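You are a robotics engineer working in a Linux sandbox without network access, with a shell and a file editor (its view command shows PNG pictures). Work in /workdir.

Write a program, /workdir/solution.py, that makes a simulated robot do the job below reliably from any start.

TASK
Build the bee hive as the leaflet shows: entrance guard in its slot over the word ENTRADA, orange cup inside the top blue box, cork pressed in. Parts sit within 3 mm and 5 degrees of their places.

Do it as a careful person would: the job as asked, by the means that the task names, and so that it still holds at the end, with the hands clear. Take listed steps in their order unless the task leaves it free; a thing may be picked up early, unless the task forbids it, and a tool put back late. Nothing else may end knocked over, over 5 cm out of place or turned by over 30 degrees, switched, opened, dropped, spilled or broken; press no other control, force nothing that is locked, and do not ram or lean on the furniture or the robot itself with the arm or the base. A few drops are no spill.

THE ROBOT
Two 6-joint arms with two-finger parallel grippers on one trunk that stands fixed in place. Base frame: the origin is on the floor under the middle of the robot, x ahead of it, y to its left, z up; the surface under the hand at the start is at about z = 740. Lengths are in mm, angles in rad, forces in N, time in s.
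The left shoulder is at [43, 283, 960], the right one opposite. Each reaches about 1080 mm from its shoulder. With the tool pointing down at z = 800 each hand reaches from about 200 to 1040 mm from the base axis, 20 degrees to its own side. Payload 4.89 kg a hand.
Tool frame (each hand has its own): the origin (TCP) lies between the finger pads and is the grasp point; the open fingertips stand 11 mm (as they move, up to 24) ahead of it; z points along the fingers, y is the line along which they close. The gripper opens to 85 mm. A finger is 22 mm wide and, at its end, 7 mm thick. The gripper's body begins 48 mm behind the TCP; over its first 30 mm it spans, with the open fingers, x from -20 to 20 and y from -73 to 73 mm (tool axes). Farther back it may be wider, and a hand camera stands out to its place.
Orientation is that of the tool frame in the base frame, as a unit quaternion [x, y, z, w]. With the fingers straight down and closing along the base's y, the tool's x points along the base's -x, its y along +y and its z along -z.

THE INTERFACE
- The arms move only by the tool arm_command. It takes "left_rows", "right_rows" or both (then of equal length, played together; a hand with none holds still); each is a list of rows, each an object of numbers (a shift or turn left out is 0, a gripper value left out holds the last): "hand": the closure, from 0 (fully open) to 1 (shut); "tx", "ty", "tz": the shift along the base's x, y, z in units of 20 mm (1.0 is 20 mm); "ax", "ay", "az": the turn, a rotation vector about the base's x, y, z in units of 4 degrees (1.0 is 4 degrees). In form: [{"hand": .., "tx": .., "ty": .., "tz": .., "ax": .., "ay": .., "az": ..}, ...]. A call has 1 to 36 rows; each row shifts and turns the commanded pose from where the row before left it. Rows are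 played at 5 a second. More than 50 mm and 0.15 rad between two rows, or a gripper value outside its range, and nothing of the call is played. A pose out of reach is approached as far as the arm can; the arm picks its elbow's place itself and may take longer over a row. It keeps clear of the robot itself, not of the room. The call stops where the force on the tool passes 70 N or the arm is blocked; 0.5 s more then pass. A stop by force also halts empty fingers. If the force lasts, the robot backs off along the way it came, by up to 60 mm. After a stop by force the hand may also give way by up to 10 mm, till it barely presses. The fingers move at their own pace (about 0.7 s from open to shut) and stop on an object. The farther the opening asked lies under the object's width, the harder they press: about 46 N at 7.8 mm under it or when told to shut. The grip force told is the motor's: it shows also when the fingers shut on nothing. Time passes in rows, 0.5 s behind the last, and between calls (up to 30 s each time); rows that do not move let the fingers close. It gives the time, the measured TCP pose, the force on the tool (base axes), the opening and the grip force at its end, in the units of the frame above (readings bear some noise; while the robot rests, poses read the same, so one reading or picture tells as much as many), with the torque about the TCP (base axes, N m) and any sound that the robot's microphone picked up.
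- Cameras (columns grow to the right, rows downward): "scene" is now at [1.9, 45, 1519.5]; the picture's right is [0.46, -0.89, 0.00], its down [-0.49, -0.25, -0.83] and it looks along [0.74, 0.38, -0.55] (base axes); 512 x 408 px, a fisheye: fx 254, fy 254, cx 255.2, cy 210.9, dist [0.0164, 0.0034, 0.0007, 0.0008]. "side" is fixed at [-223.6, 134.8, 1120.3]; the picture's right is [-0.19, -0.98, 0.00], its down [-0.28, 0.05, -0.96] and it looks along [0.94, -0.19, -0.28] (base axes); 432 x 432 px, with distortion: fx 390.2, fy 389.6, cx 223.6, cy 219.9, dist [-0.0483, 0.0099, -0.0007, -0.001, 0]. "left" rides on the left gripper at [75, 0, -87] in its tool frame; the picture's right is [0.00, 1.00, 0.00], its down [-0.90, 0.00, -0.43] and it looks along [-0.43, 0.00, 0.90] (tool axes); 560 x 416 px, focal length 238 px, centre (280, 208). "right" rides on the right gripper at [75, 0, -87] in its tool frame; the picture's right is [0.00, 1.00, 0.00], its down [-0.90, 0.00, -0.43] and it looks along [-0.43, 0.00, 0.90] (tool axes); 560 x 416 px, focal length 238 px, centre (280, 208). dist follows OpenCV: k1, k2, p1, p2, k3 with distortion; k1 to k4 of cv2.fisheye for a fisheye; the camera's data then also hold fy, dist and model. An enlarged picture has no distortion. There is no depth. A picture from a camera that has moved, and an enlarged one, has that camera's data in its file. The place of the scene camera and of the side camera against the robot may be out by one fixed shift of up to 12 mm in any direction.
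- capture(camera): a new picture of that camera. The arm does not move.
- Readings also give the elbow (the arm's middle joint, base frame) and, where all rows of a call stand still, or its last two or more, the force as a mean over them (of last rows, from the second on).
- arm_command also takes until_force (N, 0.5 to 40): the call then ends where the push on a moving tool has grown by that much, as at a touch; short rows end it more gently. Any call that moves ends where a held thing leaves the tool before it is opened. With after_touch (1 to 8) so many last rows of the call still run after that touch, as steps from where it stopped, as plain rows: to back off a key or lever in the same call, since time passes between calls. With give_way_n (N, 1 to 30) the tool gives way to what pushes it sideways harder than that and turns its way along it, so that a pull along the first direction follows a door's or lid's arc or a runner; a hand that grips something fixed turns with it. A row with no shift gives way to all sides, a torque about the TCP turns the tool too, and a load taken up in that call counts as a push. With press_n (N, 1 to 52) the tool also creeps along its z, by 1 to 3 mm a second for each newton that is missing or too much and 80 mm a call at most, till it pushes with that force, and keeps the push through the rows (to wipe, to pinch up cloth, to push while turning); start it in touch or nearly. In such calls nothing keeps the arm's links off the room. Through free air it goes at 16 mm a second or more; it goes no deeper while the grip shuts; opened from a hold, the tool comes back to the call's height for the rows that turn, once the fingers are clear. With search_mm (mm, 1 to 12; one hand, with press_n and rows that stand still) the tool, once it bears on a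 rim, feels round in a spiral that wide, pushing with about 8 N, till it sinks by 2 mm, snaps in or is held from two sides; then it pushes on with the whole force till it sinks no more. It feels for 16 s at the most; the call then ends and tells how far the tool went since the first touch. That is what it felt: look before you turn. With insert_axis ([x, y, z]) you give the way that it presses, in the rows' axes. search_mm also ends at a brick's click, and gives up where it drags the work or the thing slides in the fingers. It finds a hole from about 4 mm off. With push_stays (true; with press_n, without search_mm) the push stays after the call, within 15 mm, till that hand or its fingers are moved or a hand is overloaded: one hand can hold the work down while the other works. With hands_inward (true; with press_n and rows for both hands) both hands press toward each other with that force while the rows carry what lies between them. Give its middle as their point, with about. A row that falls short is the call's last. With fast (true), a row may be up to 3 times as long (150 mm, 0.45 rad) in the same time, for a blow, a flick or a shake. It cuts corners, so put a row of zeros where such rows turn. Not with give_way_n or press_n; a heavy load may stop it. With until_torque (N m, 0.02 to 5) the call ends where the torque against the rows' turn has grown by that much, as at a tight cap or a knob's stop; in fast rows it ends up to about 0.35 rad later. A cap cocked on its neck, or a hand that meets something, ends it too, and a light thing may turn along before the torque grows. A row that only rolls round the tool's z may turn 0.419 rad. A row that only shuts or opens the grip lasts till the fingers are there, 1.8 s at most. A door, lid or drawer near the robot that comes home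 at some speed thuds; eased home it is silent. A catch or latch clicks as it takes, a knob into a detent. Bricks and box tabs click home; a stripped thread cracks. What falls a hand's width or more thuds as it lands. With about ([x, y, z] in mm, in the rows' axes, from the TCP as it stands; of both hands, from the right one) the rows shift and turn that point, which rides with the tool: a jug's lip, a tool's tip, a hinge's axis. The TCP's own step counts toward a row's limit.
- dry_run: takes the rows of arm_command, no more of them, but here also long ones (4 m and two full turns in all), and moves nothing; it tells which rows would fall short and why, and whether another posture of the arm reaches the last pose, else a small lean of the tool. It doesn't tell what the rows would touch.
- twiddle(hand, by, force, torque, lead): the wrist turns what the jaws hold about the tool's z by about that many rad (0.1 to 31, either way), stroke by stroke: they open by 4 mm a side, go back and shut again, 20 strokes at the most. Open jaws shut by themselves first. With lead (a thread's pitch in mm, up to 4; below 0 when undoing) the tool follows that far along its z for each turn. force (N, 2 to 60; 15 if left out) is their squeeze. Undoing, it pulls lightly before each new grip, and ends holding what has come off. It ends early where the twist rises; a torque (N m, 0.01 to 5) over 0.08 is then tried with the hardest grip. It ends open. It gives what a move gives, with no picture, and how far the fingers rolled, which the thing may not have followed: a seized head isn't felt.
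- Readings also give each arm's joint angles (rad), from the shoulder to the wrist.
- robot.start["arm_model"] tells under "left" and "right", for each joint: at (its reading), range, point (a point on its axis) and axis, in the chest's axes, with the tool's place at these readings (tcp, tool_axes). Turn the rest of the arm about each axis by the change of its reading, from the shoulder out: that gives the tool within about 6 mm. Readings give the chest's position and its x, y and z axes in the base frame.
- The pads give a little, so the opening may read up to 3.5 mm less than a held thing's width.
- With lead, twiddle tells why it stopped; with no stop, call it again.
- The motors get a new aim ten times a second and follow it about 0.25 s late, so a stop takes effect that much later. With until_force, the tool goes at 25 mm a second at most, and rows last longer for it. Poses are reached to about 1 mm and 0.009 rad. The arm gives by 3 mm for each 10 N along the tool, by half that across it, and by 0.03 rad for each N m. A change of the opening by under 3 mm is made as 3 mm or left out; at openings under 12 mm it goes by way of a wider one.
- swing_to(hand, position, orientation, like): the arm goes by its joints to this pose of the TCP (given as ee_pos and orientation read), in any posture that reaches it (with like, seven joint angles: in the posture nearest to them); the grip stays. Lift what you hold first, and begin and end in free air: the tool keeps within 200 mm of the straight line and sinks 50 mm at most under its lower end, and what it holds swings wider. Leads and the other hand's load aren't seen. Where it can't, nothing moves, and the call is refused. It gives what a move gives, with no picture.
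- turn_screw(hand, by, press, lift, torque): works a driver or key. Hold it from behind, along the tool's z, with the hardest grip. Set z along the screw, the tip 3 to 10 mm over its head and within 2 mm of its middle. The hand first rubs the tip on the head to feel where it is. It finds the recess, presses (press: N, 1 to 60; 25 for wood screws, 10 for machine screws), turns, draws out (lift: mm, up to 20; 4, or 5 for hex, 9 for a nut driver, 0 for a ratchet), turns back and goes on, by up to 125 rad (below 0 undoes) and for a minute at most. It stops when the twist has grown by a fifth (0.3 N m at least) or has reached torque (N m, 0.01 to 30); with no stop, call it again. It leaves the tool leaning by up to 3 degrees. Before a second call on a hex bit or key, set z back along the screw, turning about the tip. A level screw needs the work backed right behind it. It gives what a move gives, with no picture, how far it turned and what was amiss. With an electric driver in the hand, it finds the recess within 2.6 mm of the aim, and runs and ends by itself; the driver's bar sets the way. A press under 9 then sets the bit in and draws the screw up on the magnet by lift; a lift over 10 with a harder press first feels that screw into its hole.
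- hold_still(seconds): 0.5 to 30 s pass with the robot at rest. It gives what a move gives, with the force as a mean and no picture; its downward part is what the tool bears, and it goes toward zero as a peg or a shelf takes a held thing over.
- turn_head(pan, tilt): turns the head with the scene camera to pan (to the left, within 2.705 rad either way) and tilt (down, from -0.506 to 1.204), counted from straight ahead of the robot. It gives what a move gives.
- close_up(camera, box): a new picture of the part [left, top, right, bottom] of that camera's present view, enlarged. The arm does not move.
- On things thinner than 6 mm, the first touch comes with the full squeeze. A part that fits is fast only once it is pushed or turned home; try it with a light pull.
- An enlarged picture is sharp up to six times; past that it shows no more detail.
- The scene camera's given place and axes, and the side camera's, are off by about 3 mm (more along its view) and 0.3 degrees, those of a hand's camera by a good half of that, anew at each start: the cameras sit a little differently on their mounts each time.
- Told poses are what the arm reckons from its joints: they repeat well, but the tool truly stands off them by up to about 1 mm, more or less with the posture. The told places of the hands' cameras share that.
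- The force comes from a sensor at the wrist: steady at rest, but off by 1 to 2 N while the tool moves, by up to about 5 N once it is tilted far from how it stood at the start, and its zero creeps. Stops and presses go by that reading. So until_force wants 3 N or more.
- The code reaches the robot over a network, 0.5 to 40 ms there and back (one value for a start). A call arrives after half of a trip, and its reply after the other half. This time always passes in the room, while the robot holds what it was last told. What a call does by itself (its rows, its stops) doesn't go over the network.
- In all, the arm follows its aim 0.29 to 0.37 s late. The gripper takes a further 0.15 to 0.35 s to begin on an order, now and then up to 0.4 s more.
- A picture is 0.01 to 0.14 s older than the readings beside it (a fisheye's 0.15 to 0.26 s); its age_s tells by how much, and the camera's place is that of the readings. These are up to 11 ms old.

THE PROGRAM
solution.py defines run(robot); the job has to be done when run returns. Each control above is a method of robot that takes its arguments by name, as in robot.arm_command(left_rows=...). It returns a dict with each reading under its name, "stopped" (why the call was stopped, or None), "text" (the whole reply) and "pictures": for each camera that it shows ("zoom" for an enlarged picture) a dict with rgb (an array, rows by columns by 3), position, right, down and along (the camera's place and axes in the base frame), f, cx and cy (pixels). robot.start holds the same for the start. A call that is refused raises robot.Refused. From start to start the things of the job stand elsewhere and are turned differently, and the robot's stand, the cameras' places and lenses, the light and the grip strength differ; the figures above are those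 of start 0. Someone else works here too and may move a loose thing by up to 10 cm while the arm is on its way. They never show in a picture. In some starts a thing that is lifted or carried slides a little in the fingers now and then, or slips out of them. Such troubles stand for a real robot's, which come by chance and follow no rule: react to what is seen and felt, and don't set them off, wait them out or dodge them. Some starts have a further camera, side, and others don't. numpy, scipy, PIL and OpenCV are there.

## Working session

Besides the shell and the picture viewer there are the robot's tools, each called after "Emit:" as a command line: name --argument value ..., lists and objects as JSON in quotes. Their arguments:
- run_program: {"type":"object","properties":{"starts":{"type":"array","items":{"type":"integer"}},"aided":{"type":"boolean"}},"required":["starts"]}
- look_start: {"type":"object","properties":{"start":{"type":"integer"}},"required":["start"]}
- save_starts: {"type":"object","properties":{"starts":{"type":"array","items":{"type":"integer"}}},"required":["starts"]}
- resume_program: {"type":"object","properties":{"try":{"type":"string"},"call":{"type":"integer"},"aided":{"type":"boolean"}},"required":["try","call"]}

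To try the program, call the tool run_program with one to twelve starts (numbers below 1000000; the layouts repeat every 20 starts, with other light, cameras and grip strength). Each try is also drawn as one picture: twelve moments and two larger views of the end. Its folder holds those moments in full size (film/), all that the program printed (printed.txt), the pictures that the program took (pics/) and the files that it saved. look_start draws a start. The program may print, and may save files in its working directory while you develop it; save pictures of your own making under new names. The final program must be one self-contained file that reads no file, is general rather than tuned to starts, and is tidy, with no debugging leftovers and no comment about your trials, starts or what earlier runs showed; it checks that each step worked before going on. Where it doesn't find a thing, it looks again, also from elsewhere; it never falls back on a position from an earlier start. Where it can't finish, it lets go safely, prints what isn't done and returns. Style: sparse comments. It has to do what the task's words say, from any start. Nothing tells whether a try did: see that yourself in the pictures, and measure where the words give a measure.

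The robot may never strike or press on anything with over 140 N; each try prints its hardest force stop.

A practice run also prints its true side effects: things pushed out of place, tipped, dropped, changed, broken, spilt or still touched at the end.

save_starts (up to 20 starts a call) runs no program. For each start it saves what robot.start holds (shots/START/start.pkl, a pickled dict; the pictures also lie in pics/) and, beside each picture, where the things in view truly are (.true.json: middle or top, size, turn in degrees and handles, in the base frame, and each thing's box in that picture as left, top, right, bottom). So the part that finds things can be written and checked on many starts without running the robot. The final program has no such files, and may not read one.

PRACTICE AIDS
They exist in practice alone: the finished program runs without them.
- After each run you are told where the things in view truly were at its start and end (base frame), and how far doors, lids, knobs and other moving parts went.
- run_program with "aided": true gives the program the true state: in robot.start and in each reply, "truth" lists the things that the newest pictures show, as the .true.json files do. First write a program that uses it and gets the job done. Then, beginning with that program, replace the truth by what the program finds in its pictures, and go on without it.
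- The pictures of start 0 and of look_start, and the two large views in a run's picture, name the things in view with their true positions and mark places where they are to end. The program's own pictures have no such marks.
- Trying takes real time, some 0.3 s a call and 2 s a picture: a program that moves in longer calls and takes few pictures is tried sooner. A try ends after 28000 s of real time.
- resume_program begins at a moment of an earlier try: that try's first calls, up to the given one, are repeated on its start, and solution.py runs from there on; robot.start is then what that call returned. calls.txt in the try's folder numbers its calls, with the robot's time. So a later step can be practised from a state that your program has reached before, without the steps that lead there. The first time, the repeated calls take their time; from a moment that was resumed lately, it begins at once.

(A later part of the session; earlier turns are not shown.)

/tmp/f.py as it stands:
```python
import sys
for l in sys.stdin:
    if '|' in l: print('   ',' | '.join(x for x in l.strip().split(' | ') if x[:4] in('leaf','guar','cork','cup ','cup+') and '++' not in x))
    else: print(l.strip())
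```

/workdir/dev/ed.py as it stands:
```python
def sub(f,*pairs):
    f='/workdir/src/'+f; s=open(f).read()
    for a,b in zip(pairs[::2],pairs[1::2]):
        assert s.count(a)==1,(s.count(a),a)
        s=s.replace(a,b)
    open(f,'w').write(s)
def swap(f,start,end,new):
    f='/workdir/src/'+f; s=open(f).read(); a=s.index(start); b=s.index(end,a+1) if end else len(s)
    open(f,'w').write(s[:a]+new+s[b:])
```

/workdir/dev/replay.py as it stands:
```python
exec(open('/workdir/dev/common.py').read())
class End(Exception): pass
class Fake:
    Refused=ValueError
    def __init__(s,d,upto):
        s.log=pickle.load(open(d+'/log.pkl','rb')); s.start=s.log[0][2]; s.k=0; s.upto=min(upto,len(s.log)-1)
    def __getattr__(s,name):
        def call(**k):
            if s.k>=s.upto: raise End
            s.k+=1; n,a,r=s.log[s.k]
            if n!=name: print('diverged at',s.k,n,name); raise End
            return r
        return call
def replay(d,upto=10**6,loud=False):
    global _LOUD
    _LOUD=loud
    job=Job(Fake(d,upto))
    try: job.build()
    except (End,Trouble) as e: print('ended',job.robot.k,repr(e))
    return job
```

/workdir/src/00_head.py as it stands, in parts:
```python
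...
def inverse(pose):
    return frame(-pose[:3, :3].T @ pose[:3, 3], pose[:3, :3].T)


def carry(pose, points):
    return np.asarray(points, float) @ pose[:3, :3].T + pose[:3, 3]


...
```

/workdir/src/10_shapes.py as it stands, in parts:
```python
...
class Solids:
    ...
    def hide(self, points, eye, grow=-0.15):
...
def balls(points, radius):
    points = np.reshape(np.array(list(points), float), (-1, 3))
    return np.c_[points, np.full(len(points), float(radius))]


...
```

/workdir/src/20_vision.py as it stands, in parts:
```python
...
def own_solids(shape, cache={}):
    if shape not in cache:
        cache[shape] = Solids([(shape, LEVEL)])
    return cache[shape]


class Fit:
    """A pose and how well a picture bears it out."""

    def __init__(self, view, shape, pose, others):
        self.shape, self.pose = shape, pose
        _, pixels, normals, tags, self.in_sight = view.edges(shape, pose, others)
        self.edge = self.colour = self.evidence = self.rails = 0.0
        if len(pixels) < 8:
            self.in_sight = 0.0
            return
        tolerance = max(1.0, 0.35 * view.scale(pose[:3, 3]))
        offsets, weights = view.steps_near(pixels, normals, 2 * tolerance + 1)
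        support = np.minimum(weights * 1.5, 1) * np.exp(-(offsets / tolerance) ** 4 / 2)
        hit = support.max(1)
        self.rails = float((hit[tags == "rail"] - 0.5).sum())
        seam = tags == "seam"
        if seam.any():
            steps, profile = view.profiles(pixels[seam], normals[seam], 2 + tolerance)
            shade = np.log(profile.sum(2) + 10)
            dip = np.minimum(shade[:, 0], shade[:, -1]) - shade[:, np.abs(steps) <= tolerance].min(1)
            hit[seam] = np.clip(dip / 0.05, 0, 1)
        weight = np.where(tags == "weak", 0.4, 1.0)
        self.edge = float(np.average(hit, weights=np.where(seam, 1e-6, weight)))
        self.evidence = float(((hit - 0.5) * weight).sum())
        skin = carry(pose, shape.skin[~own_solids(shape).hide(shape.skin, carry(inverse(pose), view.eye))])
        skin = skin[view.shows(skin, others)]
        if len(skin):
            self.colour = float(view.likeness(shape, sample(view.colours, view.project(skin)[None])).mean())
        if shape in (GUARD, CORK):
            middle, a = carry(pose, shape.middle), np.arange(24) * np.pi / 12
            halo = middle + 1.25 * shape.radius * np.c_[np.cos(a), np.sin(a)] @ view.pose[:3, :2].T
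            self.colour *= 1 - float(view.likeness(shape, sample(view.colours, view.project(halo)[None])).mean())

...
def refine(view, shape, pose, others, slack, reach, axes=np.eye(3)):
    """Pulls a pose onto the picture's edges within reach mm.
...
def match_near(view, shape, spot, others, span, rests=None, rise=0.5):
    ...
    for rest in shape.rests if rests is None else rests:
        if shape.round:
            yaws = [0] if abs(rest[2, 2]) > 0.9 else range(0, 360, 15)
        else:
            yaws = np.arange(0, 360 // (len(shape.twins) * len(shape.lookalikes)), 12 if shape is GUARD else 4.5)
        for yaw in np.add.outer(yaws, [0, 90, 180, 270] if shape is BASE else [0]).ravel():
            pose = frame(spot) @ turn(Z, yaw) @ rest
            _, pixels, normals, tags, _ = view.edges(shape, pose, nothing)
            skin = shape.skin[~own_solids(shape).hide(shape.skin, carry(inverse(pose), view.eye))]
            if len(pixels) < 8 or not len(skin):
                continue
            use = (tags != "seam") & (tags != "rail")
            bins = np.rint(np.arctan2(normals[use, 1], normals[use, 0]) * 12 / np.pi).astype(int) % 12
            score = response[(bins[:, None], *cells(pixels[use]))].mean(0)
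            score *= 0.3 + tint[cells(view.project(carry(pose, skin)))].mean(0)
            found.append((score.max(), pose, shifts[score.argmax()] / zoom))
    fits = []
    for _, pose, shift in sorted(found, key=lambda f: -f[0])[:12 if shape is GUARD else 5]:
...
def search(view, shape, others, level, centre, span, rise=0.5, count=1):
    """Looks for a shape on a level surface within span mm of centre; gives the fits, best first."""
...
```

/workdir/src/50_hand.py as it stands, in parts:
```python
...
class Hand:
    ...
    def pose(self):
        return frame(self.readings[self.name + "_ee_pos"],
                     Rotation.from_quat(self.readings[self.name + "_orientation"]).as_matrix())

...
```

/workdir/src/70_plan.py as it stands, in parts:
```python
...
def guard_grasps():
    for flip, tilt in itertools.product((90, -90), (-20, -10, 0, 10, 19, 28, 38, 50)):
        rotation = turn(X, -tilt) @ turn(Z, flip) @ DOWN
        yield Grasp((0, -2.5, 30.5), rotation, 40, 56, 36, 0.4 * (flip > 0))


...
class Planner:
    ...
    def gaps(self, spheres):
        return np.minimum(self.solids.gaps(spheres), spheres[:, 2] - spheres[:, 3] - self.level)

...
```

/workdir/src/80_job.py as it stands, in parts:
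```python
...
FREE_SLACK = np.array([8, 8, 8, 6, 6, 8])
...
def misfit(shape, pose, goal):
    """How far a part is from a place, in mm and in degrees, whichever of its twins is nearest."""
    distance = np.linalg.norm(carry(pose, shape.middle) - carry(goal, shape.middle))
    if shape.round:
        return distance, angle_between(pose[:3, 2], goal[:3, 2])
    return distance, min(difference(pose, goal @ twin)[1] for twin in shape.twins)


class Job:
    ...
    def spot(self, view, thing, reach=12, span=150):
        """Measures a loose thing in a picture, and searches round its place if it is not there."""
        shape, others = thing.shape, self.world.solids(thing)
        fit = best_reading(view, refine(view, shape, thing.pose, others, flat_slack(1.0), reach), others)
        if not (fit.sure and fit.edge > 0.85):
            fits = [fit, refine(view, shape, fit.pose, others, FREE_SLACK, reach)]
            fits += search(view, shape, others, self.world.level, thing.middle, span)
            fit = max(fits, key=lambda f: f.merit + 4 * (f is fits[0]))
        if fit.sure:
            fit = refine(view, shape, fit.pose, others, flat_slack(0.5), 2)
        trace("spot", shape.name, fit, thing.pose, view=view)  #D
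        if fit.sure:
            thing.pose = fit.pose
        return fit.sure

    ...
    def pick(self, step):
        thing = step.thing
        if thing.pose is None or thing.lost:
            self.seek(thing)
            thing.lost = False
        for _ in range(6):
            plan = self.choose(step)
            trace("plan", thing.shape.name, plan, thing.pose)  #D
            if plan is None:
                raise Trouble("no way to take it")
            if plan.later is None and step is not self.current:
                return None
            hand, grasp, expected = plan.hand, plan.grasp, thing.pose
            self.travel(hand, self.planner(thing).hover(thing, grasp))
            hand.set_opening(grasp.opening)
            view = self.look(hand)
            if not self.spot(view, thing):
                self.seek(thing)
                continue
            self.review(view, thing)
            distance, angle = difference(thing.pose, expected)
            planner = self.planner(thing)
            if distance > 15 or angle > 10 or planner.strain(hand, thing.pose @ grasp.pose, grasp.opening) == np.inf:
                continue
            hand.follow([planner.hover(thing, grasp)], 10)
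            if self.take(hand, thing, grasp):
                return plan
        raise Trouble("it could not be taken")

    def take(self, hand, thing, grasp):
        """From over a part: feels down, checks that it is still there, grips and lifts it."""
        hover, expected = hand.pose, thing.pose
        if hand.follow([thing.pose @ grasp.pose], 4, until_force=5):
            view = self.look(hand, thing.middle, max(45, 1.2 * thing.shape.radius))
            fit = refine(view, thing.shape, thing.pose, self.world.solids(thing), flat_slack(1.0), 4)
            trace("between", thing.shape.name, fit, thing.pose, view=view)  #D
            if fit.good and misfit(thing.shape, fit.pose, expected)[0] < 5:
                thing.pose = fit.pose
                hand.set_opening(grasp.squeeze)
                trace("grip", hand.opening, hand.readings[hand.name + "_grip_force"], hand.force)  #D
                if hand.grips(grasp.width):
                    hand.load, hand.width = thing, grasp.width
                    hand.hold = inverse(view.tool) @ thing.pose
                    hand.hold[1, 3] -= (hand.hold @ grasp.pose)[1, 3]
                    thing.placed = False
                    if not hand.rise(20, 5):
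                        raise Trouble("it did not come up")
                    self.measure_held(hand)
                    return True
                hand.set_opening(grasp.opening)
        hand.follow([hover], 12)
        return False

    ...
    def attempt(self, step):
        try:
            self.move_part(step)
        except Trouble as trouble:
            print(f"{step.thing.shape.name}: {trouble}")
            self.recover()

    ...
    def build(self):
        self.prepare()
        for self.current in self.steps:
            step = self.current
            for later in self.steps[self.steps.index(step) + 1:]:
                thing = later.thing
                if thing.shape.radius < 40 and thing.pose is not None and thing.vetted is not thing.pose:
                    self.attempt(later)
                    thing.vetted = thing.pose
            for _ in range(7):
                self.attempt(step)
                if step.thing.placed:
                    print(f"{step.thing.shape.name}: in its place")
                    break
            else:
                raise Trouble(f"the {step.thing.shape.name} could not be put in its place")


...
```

View /workdir/view/a.png

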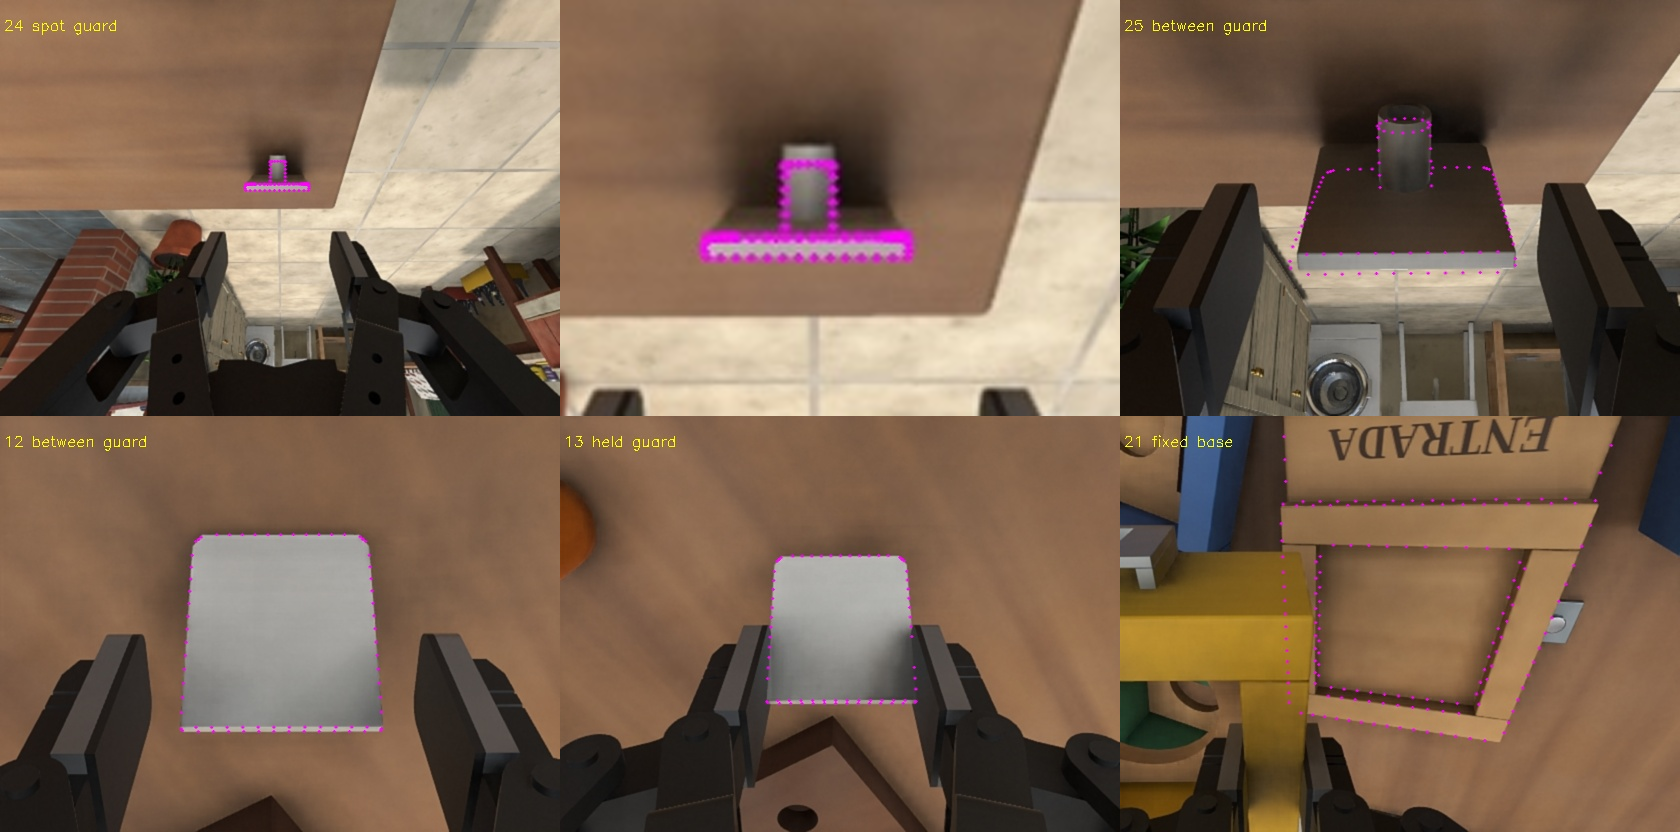

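```bash
cd /workdir && python3 - <<'E'
exec(open('/workdir/dev/ed.py').read())
sub('20_vision.py','''        weight = np.where(tags == "weak", 0.4, 1.0)
''','''        crowd = np.exp(-((pixels[:, None] - pixels) ** 2).sum(2) / 4).sum(1)
        weight = np.where(tags == "weak", 0.4, 1.0) / crowd
''',
'''        skin = carry(pose, shape.skin[~own_solids(shape).hide(shape.skin, carry(inverse(pose), view.eye))])
''','''        skin = carry(pose, lit_skin(shape, pose, view.eye))
''',
'''            skin = shape.skin[~own_solids(shape).hide(shape.skin, carry(inverse(pose), view.eye))]
''','''            skin = lit_skin(shape, pose, view.eye)
''',
'''class Fit:''','''def lit_skin(shape, pose, eye):
    """Points of a shape's surface that face the eye and are not in its own shade."""
    solids = own_solids(shape)
    return shape.skin[~solids.hide(shape.skin, carry(inverse(pose), eye)) & ~solids.hide(shape.skin, 1000 * pose[2, :3], -1.5)]


class Fit:''')
sub('80_job.py','''            fits = [fit, refine(view, shape, fit.pose, others, FREE_SLACK, reach)]
            fits += search(view, shape, others, self.world.level, thing.middle, span)
''','''            fits = [fit] + search(view, shape, others, self.world.level, thing.middle, span)
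            leaning = refine(view, shape, fit.pose, others, FREE_SLACK, reach)
            if others.gaps(balls(carry(leaning.pose, shape.points), 0)).min() < 4:
                fits.append(leaning)
''',
"for _ in range(7):","for _ in range(3):",
'''        for _ in range(6):
            plan = self.choose''','''        for count in range(5):
            plan = self.choose''',
"if self.take(hand, thing, grasp):","if self.take(hand, thing, grasp, trusting=count > 2):",
"def take(self, hand, thing, grasp):","def take(self, hand, thing, grasp, trusting):",
'''            if fit.good and misfit(thing.shape, fit.pose, expected)[0] < 5:
                thing.pose = fit.pose
''','''            confirmed = fit.good and misfit(thing.shape, fit.pose, expected)[0] < 5
            if confirmed or trusting:
                thing.pose = fit.pose if confirmed else expected
''')
sub('70_plan.py',"0.4 * (flip > 0))","0.8 * (flip > 0))")
E
cat > /tmp/a.py <<'E'
exec(open('/workdir/dev/replay.py').read())
job=replay('runs/010_start24',64)
_LOUD=True
job.robot.upto=72
try: job.attempt(job.steps[1])
except End: pass
E
python3 /tmp/a.py | tail -5 | cut -c1-200;  python3 dev/t4.py 10 | python3 /tmp/f.py | sed -e 's/leafl[^|]*|//' -e 's/cup[^|]*|//' | cut -c1-170
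```

```text
ended 64 End()
plan guard [right cost 2.5 later None drop 13.0 place lean 10 cam -180 at [770.0, -141.0, 776.0]] from [674.0, 293.0, 741.0] lean 28
spot guard [[676.2, 292.8, 740.5] yaw -0.3 tilt 38.0 e0.97 c0.81 s1.00 m26] d[2.0, -0.5, -0.7] w[0.0, 0.0, -0.3]
between guard [[676.2, 293.4, 740.4] yaw -0.2 tilt 38.0 e0.94 c0.75 s1.00 m41] d[0.0, 0.5, -0.2] w[0.0, -0.0, 0.0]
grip 56.40 0.10 [1.2, 0.2, 0.0]
runs/008_start20
     guard 9mm 0d e0.93 c0.91 m17 2.3s | guard+ 1003mm 157d e0.67 c0.72 m4 2.3s | cork 10mm 2d e0.89 c0.74 m9 0.6s | cork+ 805mm 90d e0.77 c0.34 m4 0.6s
     guard 7mm 1d e0.91 c0.91 m15 1.3s | guard+ 303mm 42d e0.62 c0.48 m4 1.3s | cork 817mm 90d e0.77 c0.40 m4 0.5s | cork+ 363mm 90d e0.61 c0.38 m2 0.5s
runs/008_start21
     guard 9mm 2d e0.90 c0.95 m11 2.8s | guard+ 158mm 91d e0.58 c0.56 m3 2.8s | cork 183mm 90d e0.69 c0.73 m2 0.6s | cork+ 252mm 90d e0.74 c0.38 m3 0.6s
    guard 11mm 91d e0.92 c0.83 m11 2.7s | guard+ 322mm 144d e0.71 c0.45 m3 2.7s
runs/008_start22
     guard 454mm 172d e0.56 c0.69 m3 2.8s | guard+ 607mm 132d e0.66 c0.43 m2 2.8s | cork 8mm 5d e0.90 c0.67 m9 0.6s | cork+ 390mm 90d e0.69 c0.36 m3 0.6s
     guard 12mm 0d e0.81 c0.76 m10 2.2s | guard+ 669mm 105d e0.69 c0.33 m2 2.2s | cork 9mm 5d e0.94 c0.71 m11 0.6s
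runs/008_start23
    guard 775mm 144d e0.65 c0.43 m3 2.3s | cork 7mm 7d e0.88 c0.76 m9 0.6s | cork+ 416mm 90d e0.71 c0.36 m3 0.6s
     guard 8mm 1d e0.86 c0.93 m12 2.5s | guard+ 622mm 90d e0.56 c0.52 m1 2.5s | cork 8mm 7d e0.91 c0.74 m10 0.5s | cork+ 420mm 90d e0.69 c0.32 m3 0.5s
runs/008_start24
     guard 13mm 0d e0.94 c0.83 m13 2.8s | guard+ 279mm 109d e0.68 c0.64 m4 2.8s | cork 10mm 6d e0.91 c0.81 m9 0.5s | cork+ 416mm 90d e0.74 c0.39 m3 0.5s
     guard 15mm 0d e0.94 c0.82 m13 1.2s
runs/008_start25
     guard 408mm 156d e0.58 c0.62 m3 2.5s | guard+ 348mm 69d e0.64 c0.45 m1 2.5s | cork 149mm 90d e0.76 c0.41 m4 0.6s
     guard 7mm 0d e0.96 c0.68 m10 1.7s | guard+ 415mm 127d e0.72 c0.68 m2 1.7s | cork 8mm 4d e0.96 c0.63 m10 0.4s
runs/008_start26
     guard 13mm 1d e0.99 c0.86 m13 2.7s | cork 21mm 0d e0.97 c0.73 m9 0.5s | cork+ 294mm 90d e0.76 c0.37 m4 0.5s
     guard 15mm 0d e1.00 c0.98 m13 2.5s | guard+ 282mm 162d e0.86 c0.59 m5 2.5s | cork 24mm 0d e0.95 c0.71 m9 0.4s
runs/008_start27
     guard 8mm 2d e0.76 c0.95 m9 2.8s | guard+ 170mm 144d e0.57 c0.69 m3 2.8s | cork 9mm 3d e0.94 c0.62 m10 0.5s | cork+ 466mm 3d e0.72 c0.56 m3 0.5s
     guard 5mm 2d e0.76 c0.94 m8 2.4s | guard+ 712mm 71d e0.73 c0.56 m3 2.4s | cork 5mm 3d e0.93 c0.62 m9 0.6s | cork+ 423mm 90d e0.75 c0.39 m2 0.6s
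runs/008_start28
    guard 15mm 2d e0.95 c0.74 m10 2.6s | guard+ 553mm 167d e0.61 c0.41 m2 2.6s | cork 15mm 6d e0.93 c0.63 m11 0.6s | cork+ 238mm 6d e0.85 c0.53 m5 0.6s
     guard 17mm 1d e0.95 c0.68 m10 2.6s | guard+ 195mm 146d e0.80 c0.74 m6 2.6s | cork 14mm 6d e0.92 c0.64 m10 0.5s | cork+ 499mm 90d e0.92 c0.37 m2 0.5s
runs/008_start29
     guard 14mm 0d e0.89 c0.91 m13 3.0s | guard+ 375mm 93d e0.66 c0.40 m3 3.0s | cork 14mm 3d e0.95 c0.69 m9 0.6s | cork+ 705mm 3d e0.81 c0.49 m4 0.6s
     guard 13mm 0d e0.82 c0.91 m10 2.5s | guard+ 344mm 106d e0.66 c0.71 m3 2.5s | cork 13mm 3d e0.94 c0.69 m9 0.5s
```

```bash
cd /workdir && wc -l src/*.py && cat dev/build.sh
```

```text
   74 src/00_head.py
  306 src/10_shapes.py
  324 src/20_vision.py
   90 src/40_arm.py
   86 src/50_hand.py
   89 src/60_world.py
  215 src/70_plan.py
  537 src/80_job.py
   73 src/90_debug.py
 1794 total
#!/bin/bash
# build.sh [final]: concatenates src into solution.py; "final" strips the trace lines
cd /workdir
if [ "$1" = final ]; then cat src/[0-8]*.py | grep -v '#D$' > solution.py; else cat src/[0-9]*.py > solution.py; fi
python3 -m py_compile solution.py && wc -l solution.py
```

```bash
cd /workdir && cat src/80_job.py
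```

```text
# ---------------------------------------------------------------- the job

FREE_SLACK = np.array([8, 8, 8, 6, 6, 8])
HELD_SLACK = np.array([5, 0.6, 5, 1.5, 6, 1.5])
NUDGES = ((0, 0), (0, 0.9), (1.1, 0), (-1.1, 0), (0, -1.1), (0, 1.9), (1.6, 1.6), (-1.6, 1.6), (-1.6, -1.6), (1.6, -1.6))


class Step:
    """A part, the thing that takes it, its place there, and how far over that place it is last measured."""

    def __init__(self, thing, parent, place, over, most_drop=0.0):
        self.thing, self.parent, self.place = thing, parent, frame(place)
        self.over, self.most_drop = over, most_drop


def misfit(shape, pose, goal):
    """How far a part is from a place, in mm and in degrees, whichever of its twins is nearest."""
    distance = np.linalg.norm(carry(pose, shape.middle) - carry(goal, shape.middle))
    if shape.round:
        return distance, angle_between(pose[:3, 2], goal[:3, 2])
    return distance, min(difference(pose, goal @ twin)[1] for twin in shape.twins)


class Job:
    def __init__(self, robot):
        self.robot, self.readings = robot, dict(robot.start)
        self.hands = [Hand(robot, self.readings, name) for name in HANDS]
        self.world, self.brown = World(), {}
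        self.base = self.world.one(BASE)
        yellow, green, lid = (self.world.one(shape) for shape in (YELLOW, GREEN, LID))
        blue, top_blue = self.world.all(BLUE)
        self.steps = [Step(yellow, self.base, (0, 0, 24), 13),
                      Step(self.world.one(GUARD), yellow, (0, -64.6, 12), 46, 18),
                      Step(green, yellow, (0, 0.6, 45), 14),
                      Step(blue, green, (0, 0, 45), 13),
                      Step(top_blue, blue, (0, 0, 35), 13),
                      Step(self.world.one(CUP), top_blue, (0, 0, 7), 11),
                      Step(lid, top_blue, (0, 0, 35), 13),
                      Step(self.world.one(CORK), lid, (0, 0, 14.4), 14)]

    # ------------------------------------------------------------ moving

    def planner(self, *without):
        return Planner(self.world, self.world.placed(*without))

    def travel(self, hand, goal):
        for other in self.hands:
            if other is not hand and goal is not hand.park:
                self.park(other)
        legs = self.planner(hand.load).route(hand, goal)
        if legs is None:
            raise Trouble("no free path")
        if not all(hand.follow(leg) for leg in legs):
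            raise Trouble("stopped on the way")
        if difference(hand.pose, goal)[0] > 6:
            raise Trouble("the hand fell short")

    def park(self, hand):
        if difference(hand.pose, hand.park)[0] > 10:
            self.travel(hand, hand.park)

    def visit(self, vantages):
        """Goes to the first of some vantages that a path leads to."""
        for hand, pose in vantages[:8]:
            if self.planner(hand.load).route(hand, pose) is not None:
                self.travel(hand, pose)
                return hand
        raise Trouble("no place to look from")

    # ------------------------------------------------------------ seeing

    def look(self, hand, point=None, radius=None):
        view = hand.look(self.brown.get(hand), point, radius)
        self.brown.setdefault(hand, view.brown)
        return view

    def head_views(self, pans, tilt):
        views = []
        for pan in pans:
            self.readings.update(self.robot.turn_head(pan=pan, tilt=tilt))
            picture = self.robot.close_up(camera="scene", box=[166, 121, 346, 301])["pictures"]["zoom"]
            self.brown.setdefault("scene", table_colour(picture["rgb"]))
            views.append(View(picture, self.brown["scene"], frame(camera_pose(picture)[:3, :3].T @ self.world.head_error)))
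        return views

    def survey(self, things):
        for hand in self.hands:
            self.park(hand)
        views = []
        for pans, tilt in (((0, 0.42, -0.42), 0.78), ((0.2, 0.75, -0.2, -0.75), 0.9)):
            views += self.head_views(pans, tilt)
            for thing in things:
                if thing.pose is None:
                    self.world.find(thing, views, 5)
            if all(thing.pose is not None for thing in things):
                break
        return views

    def spot(self, view, thing, reach=12, span=150):
        """Measures a loose thing in a picture, and searches round its place if it is not there."""
        shape, others = thing.shape, self.world.solids(thing)
        fit = best_reading(view, refine(view, shape, thing.pose, others, flat_slack(1.0), reach), others)
        if not (fit.sure and fit.edge > 0.85):
            fits = [fit] + search(view, shape, others, self.world.level, thing.middle, span)
            leaning = refine(view, shape, fit.pose, others, FREE_SLACK, reach)
            if others.gaps(balls(carry(leaning.pose, shape.points), 0)).min() < 4:
                fits.append(leaning)
            fit = max(fits, key=lambda f: f.merit + 4 * (f is fits[0]))
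        if fit.sure:
            fit = refine(view, shape, fit.pose, others, flat_slack(0.5), 2)
        trace("spot", shape.name, fit, thing.pose, view=view)  #D
        if fit.sure:
            thing.pose = fit.pose
        return fit.sure

    def review(self, view, *without):
        """Keeps up with the other loose things that a picture shows."""
        for thing in self.world.things:
            if thing.placed or thing.shape in (BASE, LEAFLET) or thing in without or thing.pose is None:
                continue
            in_sight = view.edges(thing.shape, thing.pose, self.world.solids(thing))[4]
            if in_sight > 0.8 and view.scale(thing.middle) > 0.65:
                self.spot(view, thing, span=120)

    def measure_fixed(self, view, thing, reach=5):
        fit = refine(view, thing.shape, thing.pose, self.world.solids(thing), np.array([4, 4, 1.5, 0.15, 0.15, 3]), reach)
        trace("fixed", thing.shape.name, fit, thing.pose, view=view)  #D
        if fit.sure:
            thing.pose = fit.pose
        return fit.sure

    def calibrate(self, hand):
        """Finds how a hand's camera sits on its mount, from several views of the base."""
        planner, others, seen = self.planner(), self.world.placed(self.base), []
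        ahead = heading(self.base.middle - hand.arm.root)
        for yaw, distance in ((0, 1.8), (0, 0.8), (-75, 0.8), (75, 0.8)):
            turns = [turn(Z, ahead + yaw + more) @ turn(Y, -tilt) @ turn(X, side) @ DOWN
                     for more in (0, -15, 15) for tilt, side in ((0, 0), (15, 0), (0, 15), (0, -15))]
            vantages = planner.vantages([hand], self.base, others, turns, (distance,))
            if vantages:
                self.visit(vantages)
                view = self.look(hand, self.base.middle, 125) if seen else self.look(hand)
                fit = Fit(view, BASE, frame(self.base.pose[:3, 3]) @ turn(Z, heading(self.base.pose[:3, 0])), Solids(others))
                if not seen:
                    fit = match_near(view, BASE, np.r_[self.base.pose[:2, 3], self.world.level], Solids(others), 40, rise=3) or fit
                fit = refine(view, BASE, fit.pose, Solids(others), np.array([5, 5, 5, 0.05, 0.05, 2]), 6)
                trace("calibrate", hand.name, fit, self.base.pose, view=view)  #D
                if fit.sure:
                    seen.append((view.pose, inverse(view.pose) @ fit.pose))
                    self.world.move_base(fit.pose)
        if not seen:
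            raise Trouble("the base is not where it seemed to be")

        def unpack(v):
            return frame(v[:3], spin(v[3:6])), frame(v[6:9]) @ turn(Z, v[9])

        def residuals(v):
            correction, base = unpack(v)
            errors = [inverse(base) @ camera @ correction @ found for camera, found in seen]
            return np.concatenate([np.r_[e[:3, 3] / 0.35, turn_vector(e[:3, :3]) / (0.01, 0.01, 0.003)] for e in errors]
                                  + [v[:3] / (1.5, 1.5, 2.5), v[3:6] / 0.003, [(v[8] - self.world.level) / 0.5]])

        guess = np.r_[np.zeros(6), self.base.pose[:3, 3], heading(self.base.pose[:3, 0])]
        answer = least_squares(residuals, guess)
        hand.correction, base = unpack(answer.x)
        trace("camera", hand.name, answer.x[:3], np.degrees(answer.x[3:6]), answer.x[6:], "cost", answer.cost)  #D
        self.world.move_base(base)

    def seek(self, thing):
        """Looks for a thing that is not where it was thought to be: nearby, from the head, then all over."""
        if thing.pose is not None and self.look_round(thing, 2):
            return
        for _ in range(2):
            if thing.pose is not None:
                thing.not_at.append(thing.pose[:3, 3])
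            thing.pose = None
            self.survey([thing])
            if thing.pose is not None and self.look_round(thing, 2):
                return
        for across, along in itertools.product((0, 230, -230, 430, -430), (-110, 110)):
            thing.pose = frame(carry(self.base.pose, (across, along, 0)))
            if self.look_round(thing, 1):
                return
        thing.pose = None
        raise Trouble("it is nowhere to be seen")

    def look_round(self, thing, count):
        distance = 210 / (60 + 0.8 * thing.shape.radius)
        vantages = self.planner(thing).vantages(self.hands, thing, self.world.placed(thing), distances=(distance,))
        for _ in range(count):
            try:
                hand = self.visit(vantages)
            except Trouble:
                return False
            if self.spot(self.look(hand), thing, span=200):
                return True
            vantages = [(h, pose) for h, pose in vantages if angle_between(pose[:3, 0], hand.pose[:3, 0]) > 70]
        return False

    def measure_held(self, hand):
        """Measures how the load sits in the fingers; gives the picture."""
        thing, shape = hand.load, hand.load.shape
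        if not hand.grips(hand.width):
            raise Trouble("it has left the fingers")
        view = self.look(hand, carry(hand.pose @ hand.hold, shape.middle), max(60, 1.2 * shape.radius))
        others, axes = self.world.solids(thing), view.tool[:3, :3]
        fit = refine(view, shape, thing.pose, others, HELD_SLACK, 4, axes)
        if not (fit.sure and fit.edge > 0.8):
            pivot = frame(Z * (fingertip(hand.width) - 7))
            starts = [view.tool @ frame((x, 0, z)) @ pivot @ turn(Y, angle) @ inverse(pivot) @ hand.hold
                      for x in (-6, 0, 6) for z in (0, 6) for angle in (-30, -15, 0, 15, 30)]
            fits = [refine(view, shape, start, others, HELD_SLACK, 7, axes) for start in starts]
            fit = max([fit] + fits, key=lambda f: f.merit + 3 * (f is fit))
        trace("held", shape.name, fit, thing.pose, view=view, axes=axes)  #D
        if not fit.good:
            raise Trouble("it cannot be made out in the fingers")
        thing.pose, hand.hold = fit.pose, inverse(view.tool) @ fit.pose
        return view

    # ------------------------------------------------------------ choosing

    def ideal(self, step):
        """A part's place if everything under it sat exactly in the middle."""
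        below = next((s for s in self.steps if s.thing is step.parent), None)
        return (self.ideal(below) if below else self.base.pose) @ frame(step.place[:3, 3] * [1, step.thing.shape is GUARD, 1])

    def goal(self, step):
        if not step.parent.placed and step.parent is not self.base:
            return self.ideal(step)
        parent = min((step.parent.pose @ twin for twin in step.parent.shape.twins),
                     key=lambda pose: difference(pose, self.base.pose)[1])
        goal = parent @ step.place
        if step.thing.shape in (BLUE, LID):
            pull = np.clip((inverse(goal) @ self.ideal(step))[:2, 3], -0.4, 0.4)
            goal = goal @ frame(np.r_[pull, 0])
        return goal

    def plan_step(self, step, planner):
        goals = [self.goal(step) @ twin for twin in step.thing.shape.twins]
        return planner.transfer(self.hands, step.thing, goals, step.most_drop, step.over + 6)

    def planner_at(self, step):
        """A planner for the room as it will be when a step's turn comes."""
        before = [s for s in self.steps[:self.steps.index(step)] if not s.thing.placed]
        return Planner(self.world, self.world.placed(step.thing, *[s.thing for s in before])
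                       + [(s.thing.shape, self.ideal(s)) for s in before])

    def free_spots(self, thing):
        """Places on the table with room round them and in easy reach, the best first."""
        ground, radius = self.world.ground, thing.shape.radius
        room = self.world.solids(thing).gaps(balls(ground + 10 * Z, radius), 80)
        hive = np.linalg.norm(ground - self.base.pose[:3, 3], axis=1)
        reach = np.min([np.linalg.norm((ground - hand.arm.root)[:, :2], axis=1) for hand in self.hands], 0)
        cost = -room / 25 + np.abs(reach - 600) / 150 + np.maximum(0, 220 - hive) / 40 + np.maximum(0, hive - 350) / 100
        spots = []
        for k in np.argsort(cost):
            if room[k] > 12 and hive[k] < 520 and all(np.linalg.norm(ground[k] - spot) > 75 for spot in spots):
                spots.append(ground[k])
        return spots[:20]

    def plan_staging(self, step):
        """A move to a free spot of the table from which the step is easier."""
        thing, shape, start = step.thing, step.thing.shape, step.thing.pose
        now, then, plans = self.planner(thing), self.planner_at(step), []
        for count, spot in enumerate(self.free_spots(thing)):
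            for yaw in [0] if shape.round else range(0, 360, 30):
                staged = frame(spot) @ turn(Z, yaw) @ shape.rests[0]
                plan = now.transfer(self.hands, thing, [staged @ twin for twin in shape.twins], rise=70)
                thing.pose = staged
                later = plan and self.plan_step(step, then)
                thing.pose = start
                if later:
                    plan.later = later.cost
                    plans.append(plan)
            if any(plan.later < 1.5 + 0.3 * count for plan in plans):
                break
        return min(plans, key=lambda plan: plan.cost + 2 * plan.later, default=None)

    def choose(self, step):
        """The plan for a step's part: straight to its place, or first to a better spot."""
        plan = self.plan_step(step, self.planner_at(step))
        if plan is None or plan.cost > EASY or (step.thing.shape.round and lean(plan.goal @ plan.grasp.pose) > 20):
            staging = self.plan_staging(step)
            if staging and (plan is None or staging.later < plan.cost - 1):
                return staging
        return plan

    # ------------------------------------------------------------ handling

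    def pick(self, step):
        thing = step.thing
        if thing.pose is None or thing.lost:
            self.seek(thing)
            thing.lost = False
        for count in range(5):
            plan = self.choose(step)
            trace("plan", thing.shape.name, plan, thing.pose)  #D
            if plan is None:
                raise Trouble("no way to take it")
            if plan.later is None and step is not self.current:
                return None
            hand, grasp, expected = plan.hand, plan.grasp, thing.pose
            self.travel(hand, self.planner(thing).hover(thing, grasp))
            hand.set_opening(grasp.opening)
            view = self.look(hand)
            if not self.spot(view, thing):
                self.seek(thing)
                continue
            self.review(view, thing)
            distance, angle = difference(thing.pose, expected)
            planner = self.planner(thing)
            if distance > 15 or angle > 10 or planner.strain(hand, thing.pose @ grasp.pose, grasp.opening) == np.inf:
                continue
            hand.follow([planner.hover(thing, grasp)], 10)
            if self.take(hand, thing, grasp, trusting=count > 2):
                return plan
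        raise Trouble("it could not be taken")

    def take(self, hand, thing, grasp, trusting):
        """From over a part: feels down, checks that it is still there, grips and lifts it."""
        hover, expected = hand.pose, thing.pose
        if hand.follow([thing.pose @ grasp.pose], 4, until_force=5):
            view = self.look(hand, thing.middle, max(45, 1.2 * thing.shape.radius))
            fit = refine(view, thing.shape, thing.pose, self.world.solids(thing), flat_slack(1.0), 4)
            trace("between", thing.shape.name, fit, thing.pose, view=view)  #D
            confirmed = fit.good and misfit(thing.shape, fit.pose, expected)[0] < 5
            if confirmed or trusting:
                thing.pose = fit.pose if confirmed else expected
                hand.set_opening(grasp.squeeze)
                trace("grip", hand.opening, hand.readings[hand.name + "_grip_force"], hand.force)  #D
                if hand.grips(grasp.width):
                    hand.load, hand.width = thing, grasp.width
                    hand.hold = inverse(view.tool) @ thing.pose
                    hand.hold[1, 3] -= (hand.hold @ grasp.pose)[1, 3]
                    thing.placed = False
                    if not hand.rise(20, 5):
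                        raise Trouble("it did not come up")
                    self.measure_held(hand)
                    return True
                hand.set_opening(grasp.opening)
        hand.follow([hover], 12)
        return False

    def lower(self, hand, seat, force=6.0):
        """Feels down towards a pose; gives how high over it the hand was stopped."""
        hand.follow([shifted(seat, -4 * Z)], 1.3, until_force=force)
        trace("lower", hand.pose[:3, 3] - seat[:3, 3], hand.force, hand.readings[hand.name + "_wrist_torque"])  #D
        return hand.pose[2, 3] - seat[2, 3]

    def release(self, hand, opening, pose):
        thing = hand.load
        hand.let_go(opening)
        thing.pose = pose
        lowest = carry(hand.pose, pads(opening)[:, :3])[:, 2].min()
        hand.rise(max(thing.top + 22, self.world.level + LOOSE_HEIGHT + 10) - lowest, 8)

    def put_down(self, hand, goal, opening):
        self.travel(hand, shifted(goal, (LOOSE_HEIGHT + 10) * Z) @ inverse(hand.hold))
        self.review(self.look(hand), hand.load)
        self.measure_held(hand)
        seat = goal @ inverse(hand.hold)
        if not hand.follow([shifted(seat, 7 * Z)], 4, until_force=4) or self.lower(hand, seat, 3) > 5:
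            hand.rise(LOOSE_HEIGHT)
            raise Trouble("something is in the way on the table")
        self.release(hand, opening, goal)

    def insert(self, hand, step, plan):
        """Carries the load over its place, measures both, and feels it in."""
        thing = step.thing
        twin = inverse(self.goal(step)) @ plan.goal
        twin = min(thing.shape.twins, key=lambda t: difference(t, twin)[1])

        def seat(nudge=(0, 0)):
            return self.goal(step) @ frame((*nudge, 0)) @ twin @ inverse(hand.hold)

        others = self.world.placed(thing, step.parent)
        turns = [seat() @ turn(X, a) @ turn(Y, b) for a, b in itertools.product((0, -18, 18), repeat=2)]
        self.visit(self.planner(thing).vantages([hand], step.parent, others, turns))
        if not self.measure_fixed(self.look(hand, step.parent.middle, 115), step.parent, 8):
            raise Trouble(f"the {step.parent.shape.name} is not where it was")
        self.travel(hand, shifted(seat(), (step.over + 12) * Z))
        for nudge in NUDGES:
            for _ in range(4):
                if not hand.follow([shifted(seat(nudge), step.over * Z)], 3, until_force=8):
                    hand.rise(8, 3)
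                hold = hand.hold
                view = self.measure_held(hand)
                if thing.shape.radius < 40:
                    self.measure_fixed(view, step.parent, 2)
                distance, angle = misfit(thing.shape, hand.hold, hold)
                if distance < 1 and angle < 1.5:
                    break
            if thing.shape is GUARD:
                seated = self.slide_guard(hand, step, seat(nudge), plan.grasp)
            else:
                hand.follow([shifted(seat(nudge), (step.over - 2) * Z)], 2)
                height = self.lower(hand, seat(nudge))
                seated = self.work_cork_in(hand, seat(nudge)) if thing.shape is CORK else height < 2.0
            if seated:
                self.release(hand, plan.grasp.opening, self.goal(step) @ twin)
                return
            hand.follow([shifted(hand.pose, (seat()[2, 3] + step.over - hand.pose[2, 3]) * Z)], 3)
        raise Trouble("it does not go in")

    def slide_guard(self, hand, step, seat, grasp):
        """Brings the guard's lower edge to the wall and slides it down the wall into the rails."""
        goal = self.goal(step)
        tipped = goal @ turn(X, 2) @ inverse(goal) @ seat
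        strain, drop = self.planner(step.thing).release(hand, tipped, grasp, step.most_drop + 2)
        if strain == np.inf:
            raise Trouble("the fingers hold it too low")
        way = [shifted(tipped, goal[:3, :3] @ (0, y, z)) for y, z in ((-2, step.over - 2), (-2, 31), (0.8, 29.5), (0.8, drop))]
        hand.follow(way[:3], 2, until_force=6) and hand.follow(way[3:], 1.3, until_force=5)
        trace("guard", drop, hand.pose[:3, 3] - way[3][:3, 3], hand.force)  #D
        return hand.pose[2, 3] - seat[2, 3] < min(drop + 3, 21)

    def work_cork_in(self, hand, seat):
        hand.command([{"tz": 0.0}] * 5, press_n=25, search_mm=3, insert_axis=[0, 0, -1])
        trace("cork", hand.pose[:3, 3] - seat[:3, 3], hand.force, hand.readings["text"][:400])  #D
        return hand.pose[2, 3] - seat[2, 3] < 6

    def press(self, step, force):
        """Pushes a part home from above with the shut fingertips."""
        thing = step.thing
        top, planner = carry(thing.pose, thing.shape.height * Z), self.planner(thing)
        poses = [(hand, frame(top) @ turn(Z, yaw) @ turn(Y, -tilt) @ DOWN @ frame(-Z * fingertip(0)))
                 for hand in self.hands for yaw in range(0, 360, 15) for tilt in (0, 6, 12)]
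        hand, pose = min(poses, key=lambda p: planner.strain(p[0], shifted(p[1], 4 * Z), 0) + lean(p[1]) / 6
                         + difference(p[0].pose, p[1])[0] / 300 + difference(p[0].pose, p[1])[1] / 200)
        self.travel(hand, shifted(pose, 28 * Z))
        hand.set_opening(0)
        hand.follow([shifted(pose, 8 * Z)], 4, until_force=6)
        self.lower(hand, pose, 4)
        hand.command([{"tz": 0.0}] * 20, press_n=force)
        trace("press", hand.pose[:3, 3] - pose[:3, 3], hand.force, hand.readings["text"][:300])  #D
        hand.follow([shifted(pose, 35 * Z)], 5)
        hand.set_opening(60)
        return hand

    def check(self, hand, step):
        """Looks whether a part sits in its place."""
        thing, shape = step.thing, step.thing.shape
        view = self.look(hand, thing.middle, max(70, 1.3 * shape.radius))
        fit = refine(view, shape, thing.pose, self.world.solids(thing), np.array([3, 3, 4, 2, 2, 3]), 6)
        trace("check", shape.name, fit, self.goal(step), view=view, axes=self.goal(step)[:3, :3])  #D
        if not fit.good:
            thing.lost = True
            return False
        thing.pose = fit.pose
        distance, angle = misfit(shape, fit.pose, self.goal(step))
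        thing.placed = distance < 2.5 and angle < (1.5 if shape.radius > 40 else 4)
        if thing.placed and shape.radius > 40:
            thing.pose = frame(fit.pose[:3, 3]) @ turn(Z, heading(fit.pose[:3, 0]))
        return thing.placed

    # ------------------------------------------------------------ the whole

    def move_part(self, step):
        """Takes a step's part and sets it in its place, or on a better spot of the table."""
        plan = self.pick(step)
        if plan is None:
            return
        if plan.later is not None:
            self.put_down(plan.hand, plan.goal, plan.grasp.opening)
            return
        self.insert(plan.hand, step, plan)
        self.check(self.press(step, 50) if step.thing.shape is CORK else plan.hand, step)

    def recover(self):
        """Frees the hands after trouble."""
        for hand in self.hands:
            thing = hand.load
            if thing is None:
                continue
            if hand.grips(hand.width):
                self.lay_aside(hand)
            else:
                thing.pose = frame(np.r_[carry(hand.pose @ hand.hold, thing.shape.middle)[:2], self.world.level])
                thing.lost = True
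                hand.let_go(hand.width + 15)

    def lay_aside(self, hand):
        thing, opening = hand.load, hand.width + 15
        planner = self.planner(thing)
        goals = [frame(spot) @ turn(Z, yaw) @ rest @ twin for spot in self.free_spots(thing)[:8]
                 for yaw in range(0, 360, 30) for rest in thing.shape.rests[:2] for twin in thing.shape.twins]
        self.put_down(hand, min(goals, key=lambda g: planner.strain(hand, g @ inverse(hand.hold), opening)), opening)

    def attempt(self, step):
        try:
            self.move_part(step)
        except Trouble as trouble:
            print(f"{step.thing.shape.name}: {trouble}")
            self.recover()

    def prepare(self):
        for hand in self.hands:
            hand.follow([hand.park])
        views = self.survey(self.world.things)
        if self.base.pose is None:
            raise Trouble("the base is nowhere to be seen")
        self.world.map_table(views)
        for hand in self.hands:
            self.calibrate(hand)

    def build(self):
        self.prepare()
        for self.current in self.steps:
            step = self.current
            for later in self.steps[self.steps.index(step) + 1:]:
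                thing = later.thing
                if thing.shape.radius < 40 and thing.pose is not None and thing.vetted is not thing.pose:
                    self.attempt(later)
                    thing.vetted = thing.pose
            for _ in range(3):
                self.attempt(step)
                if step.thing.placed:
                    print(f"{step.thing.shape.name}: in its place")
                    break
            else:
                raise Trouble(f"the {step.thing.shape.name} could not be put in its place")


EASY = 3.5


def run(robot):
    job = Job(robot)
    try:
        job.build()
    except Trouble as trouble:
        print("Stopped:", trouble)
        print("Not done:", ", ".join(step.thing.shape.name for step in job.steps if not step.thing.placed))
    for hand in job.hands:
        job.park(hand)
```

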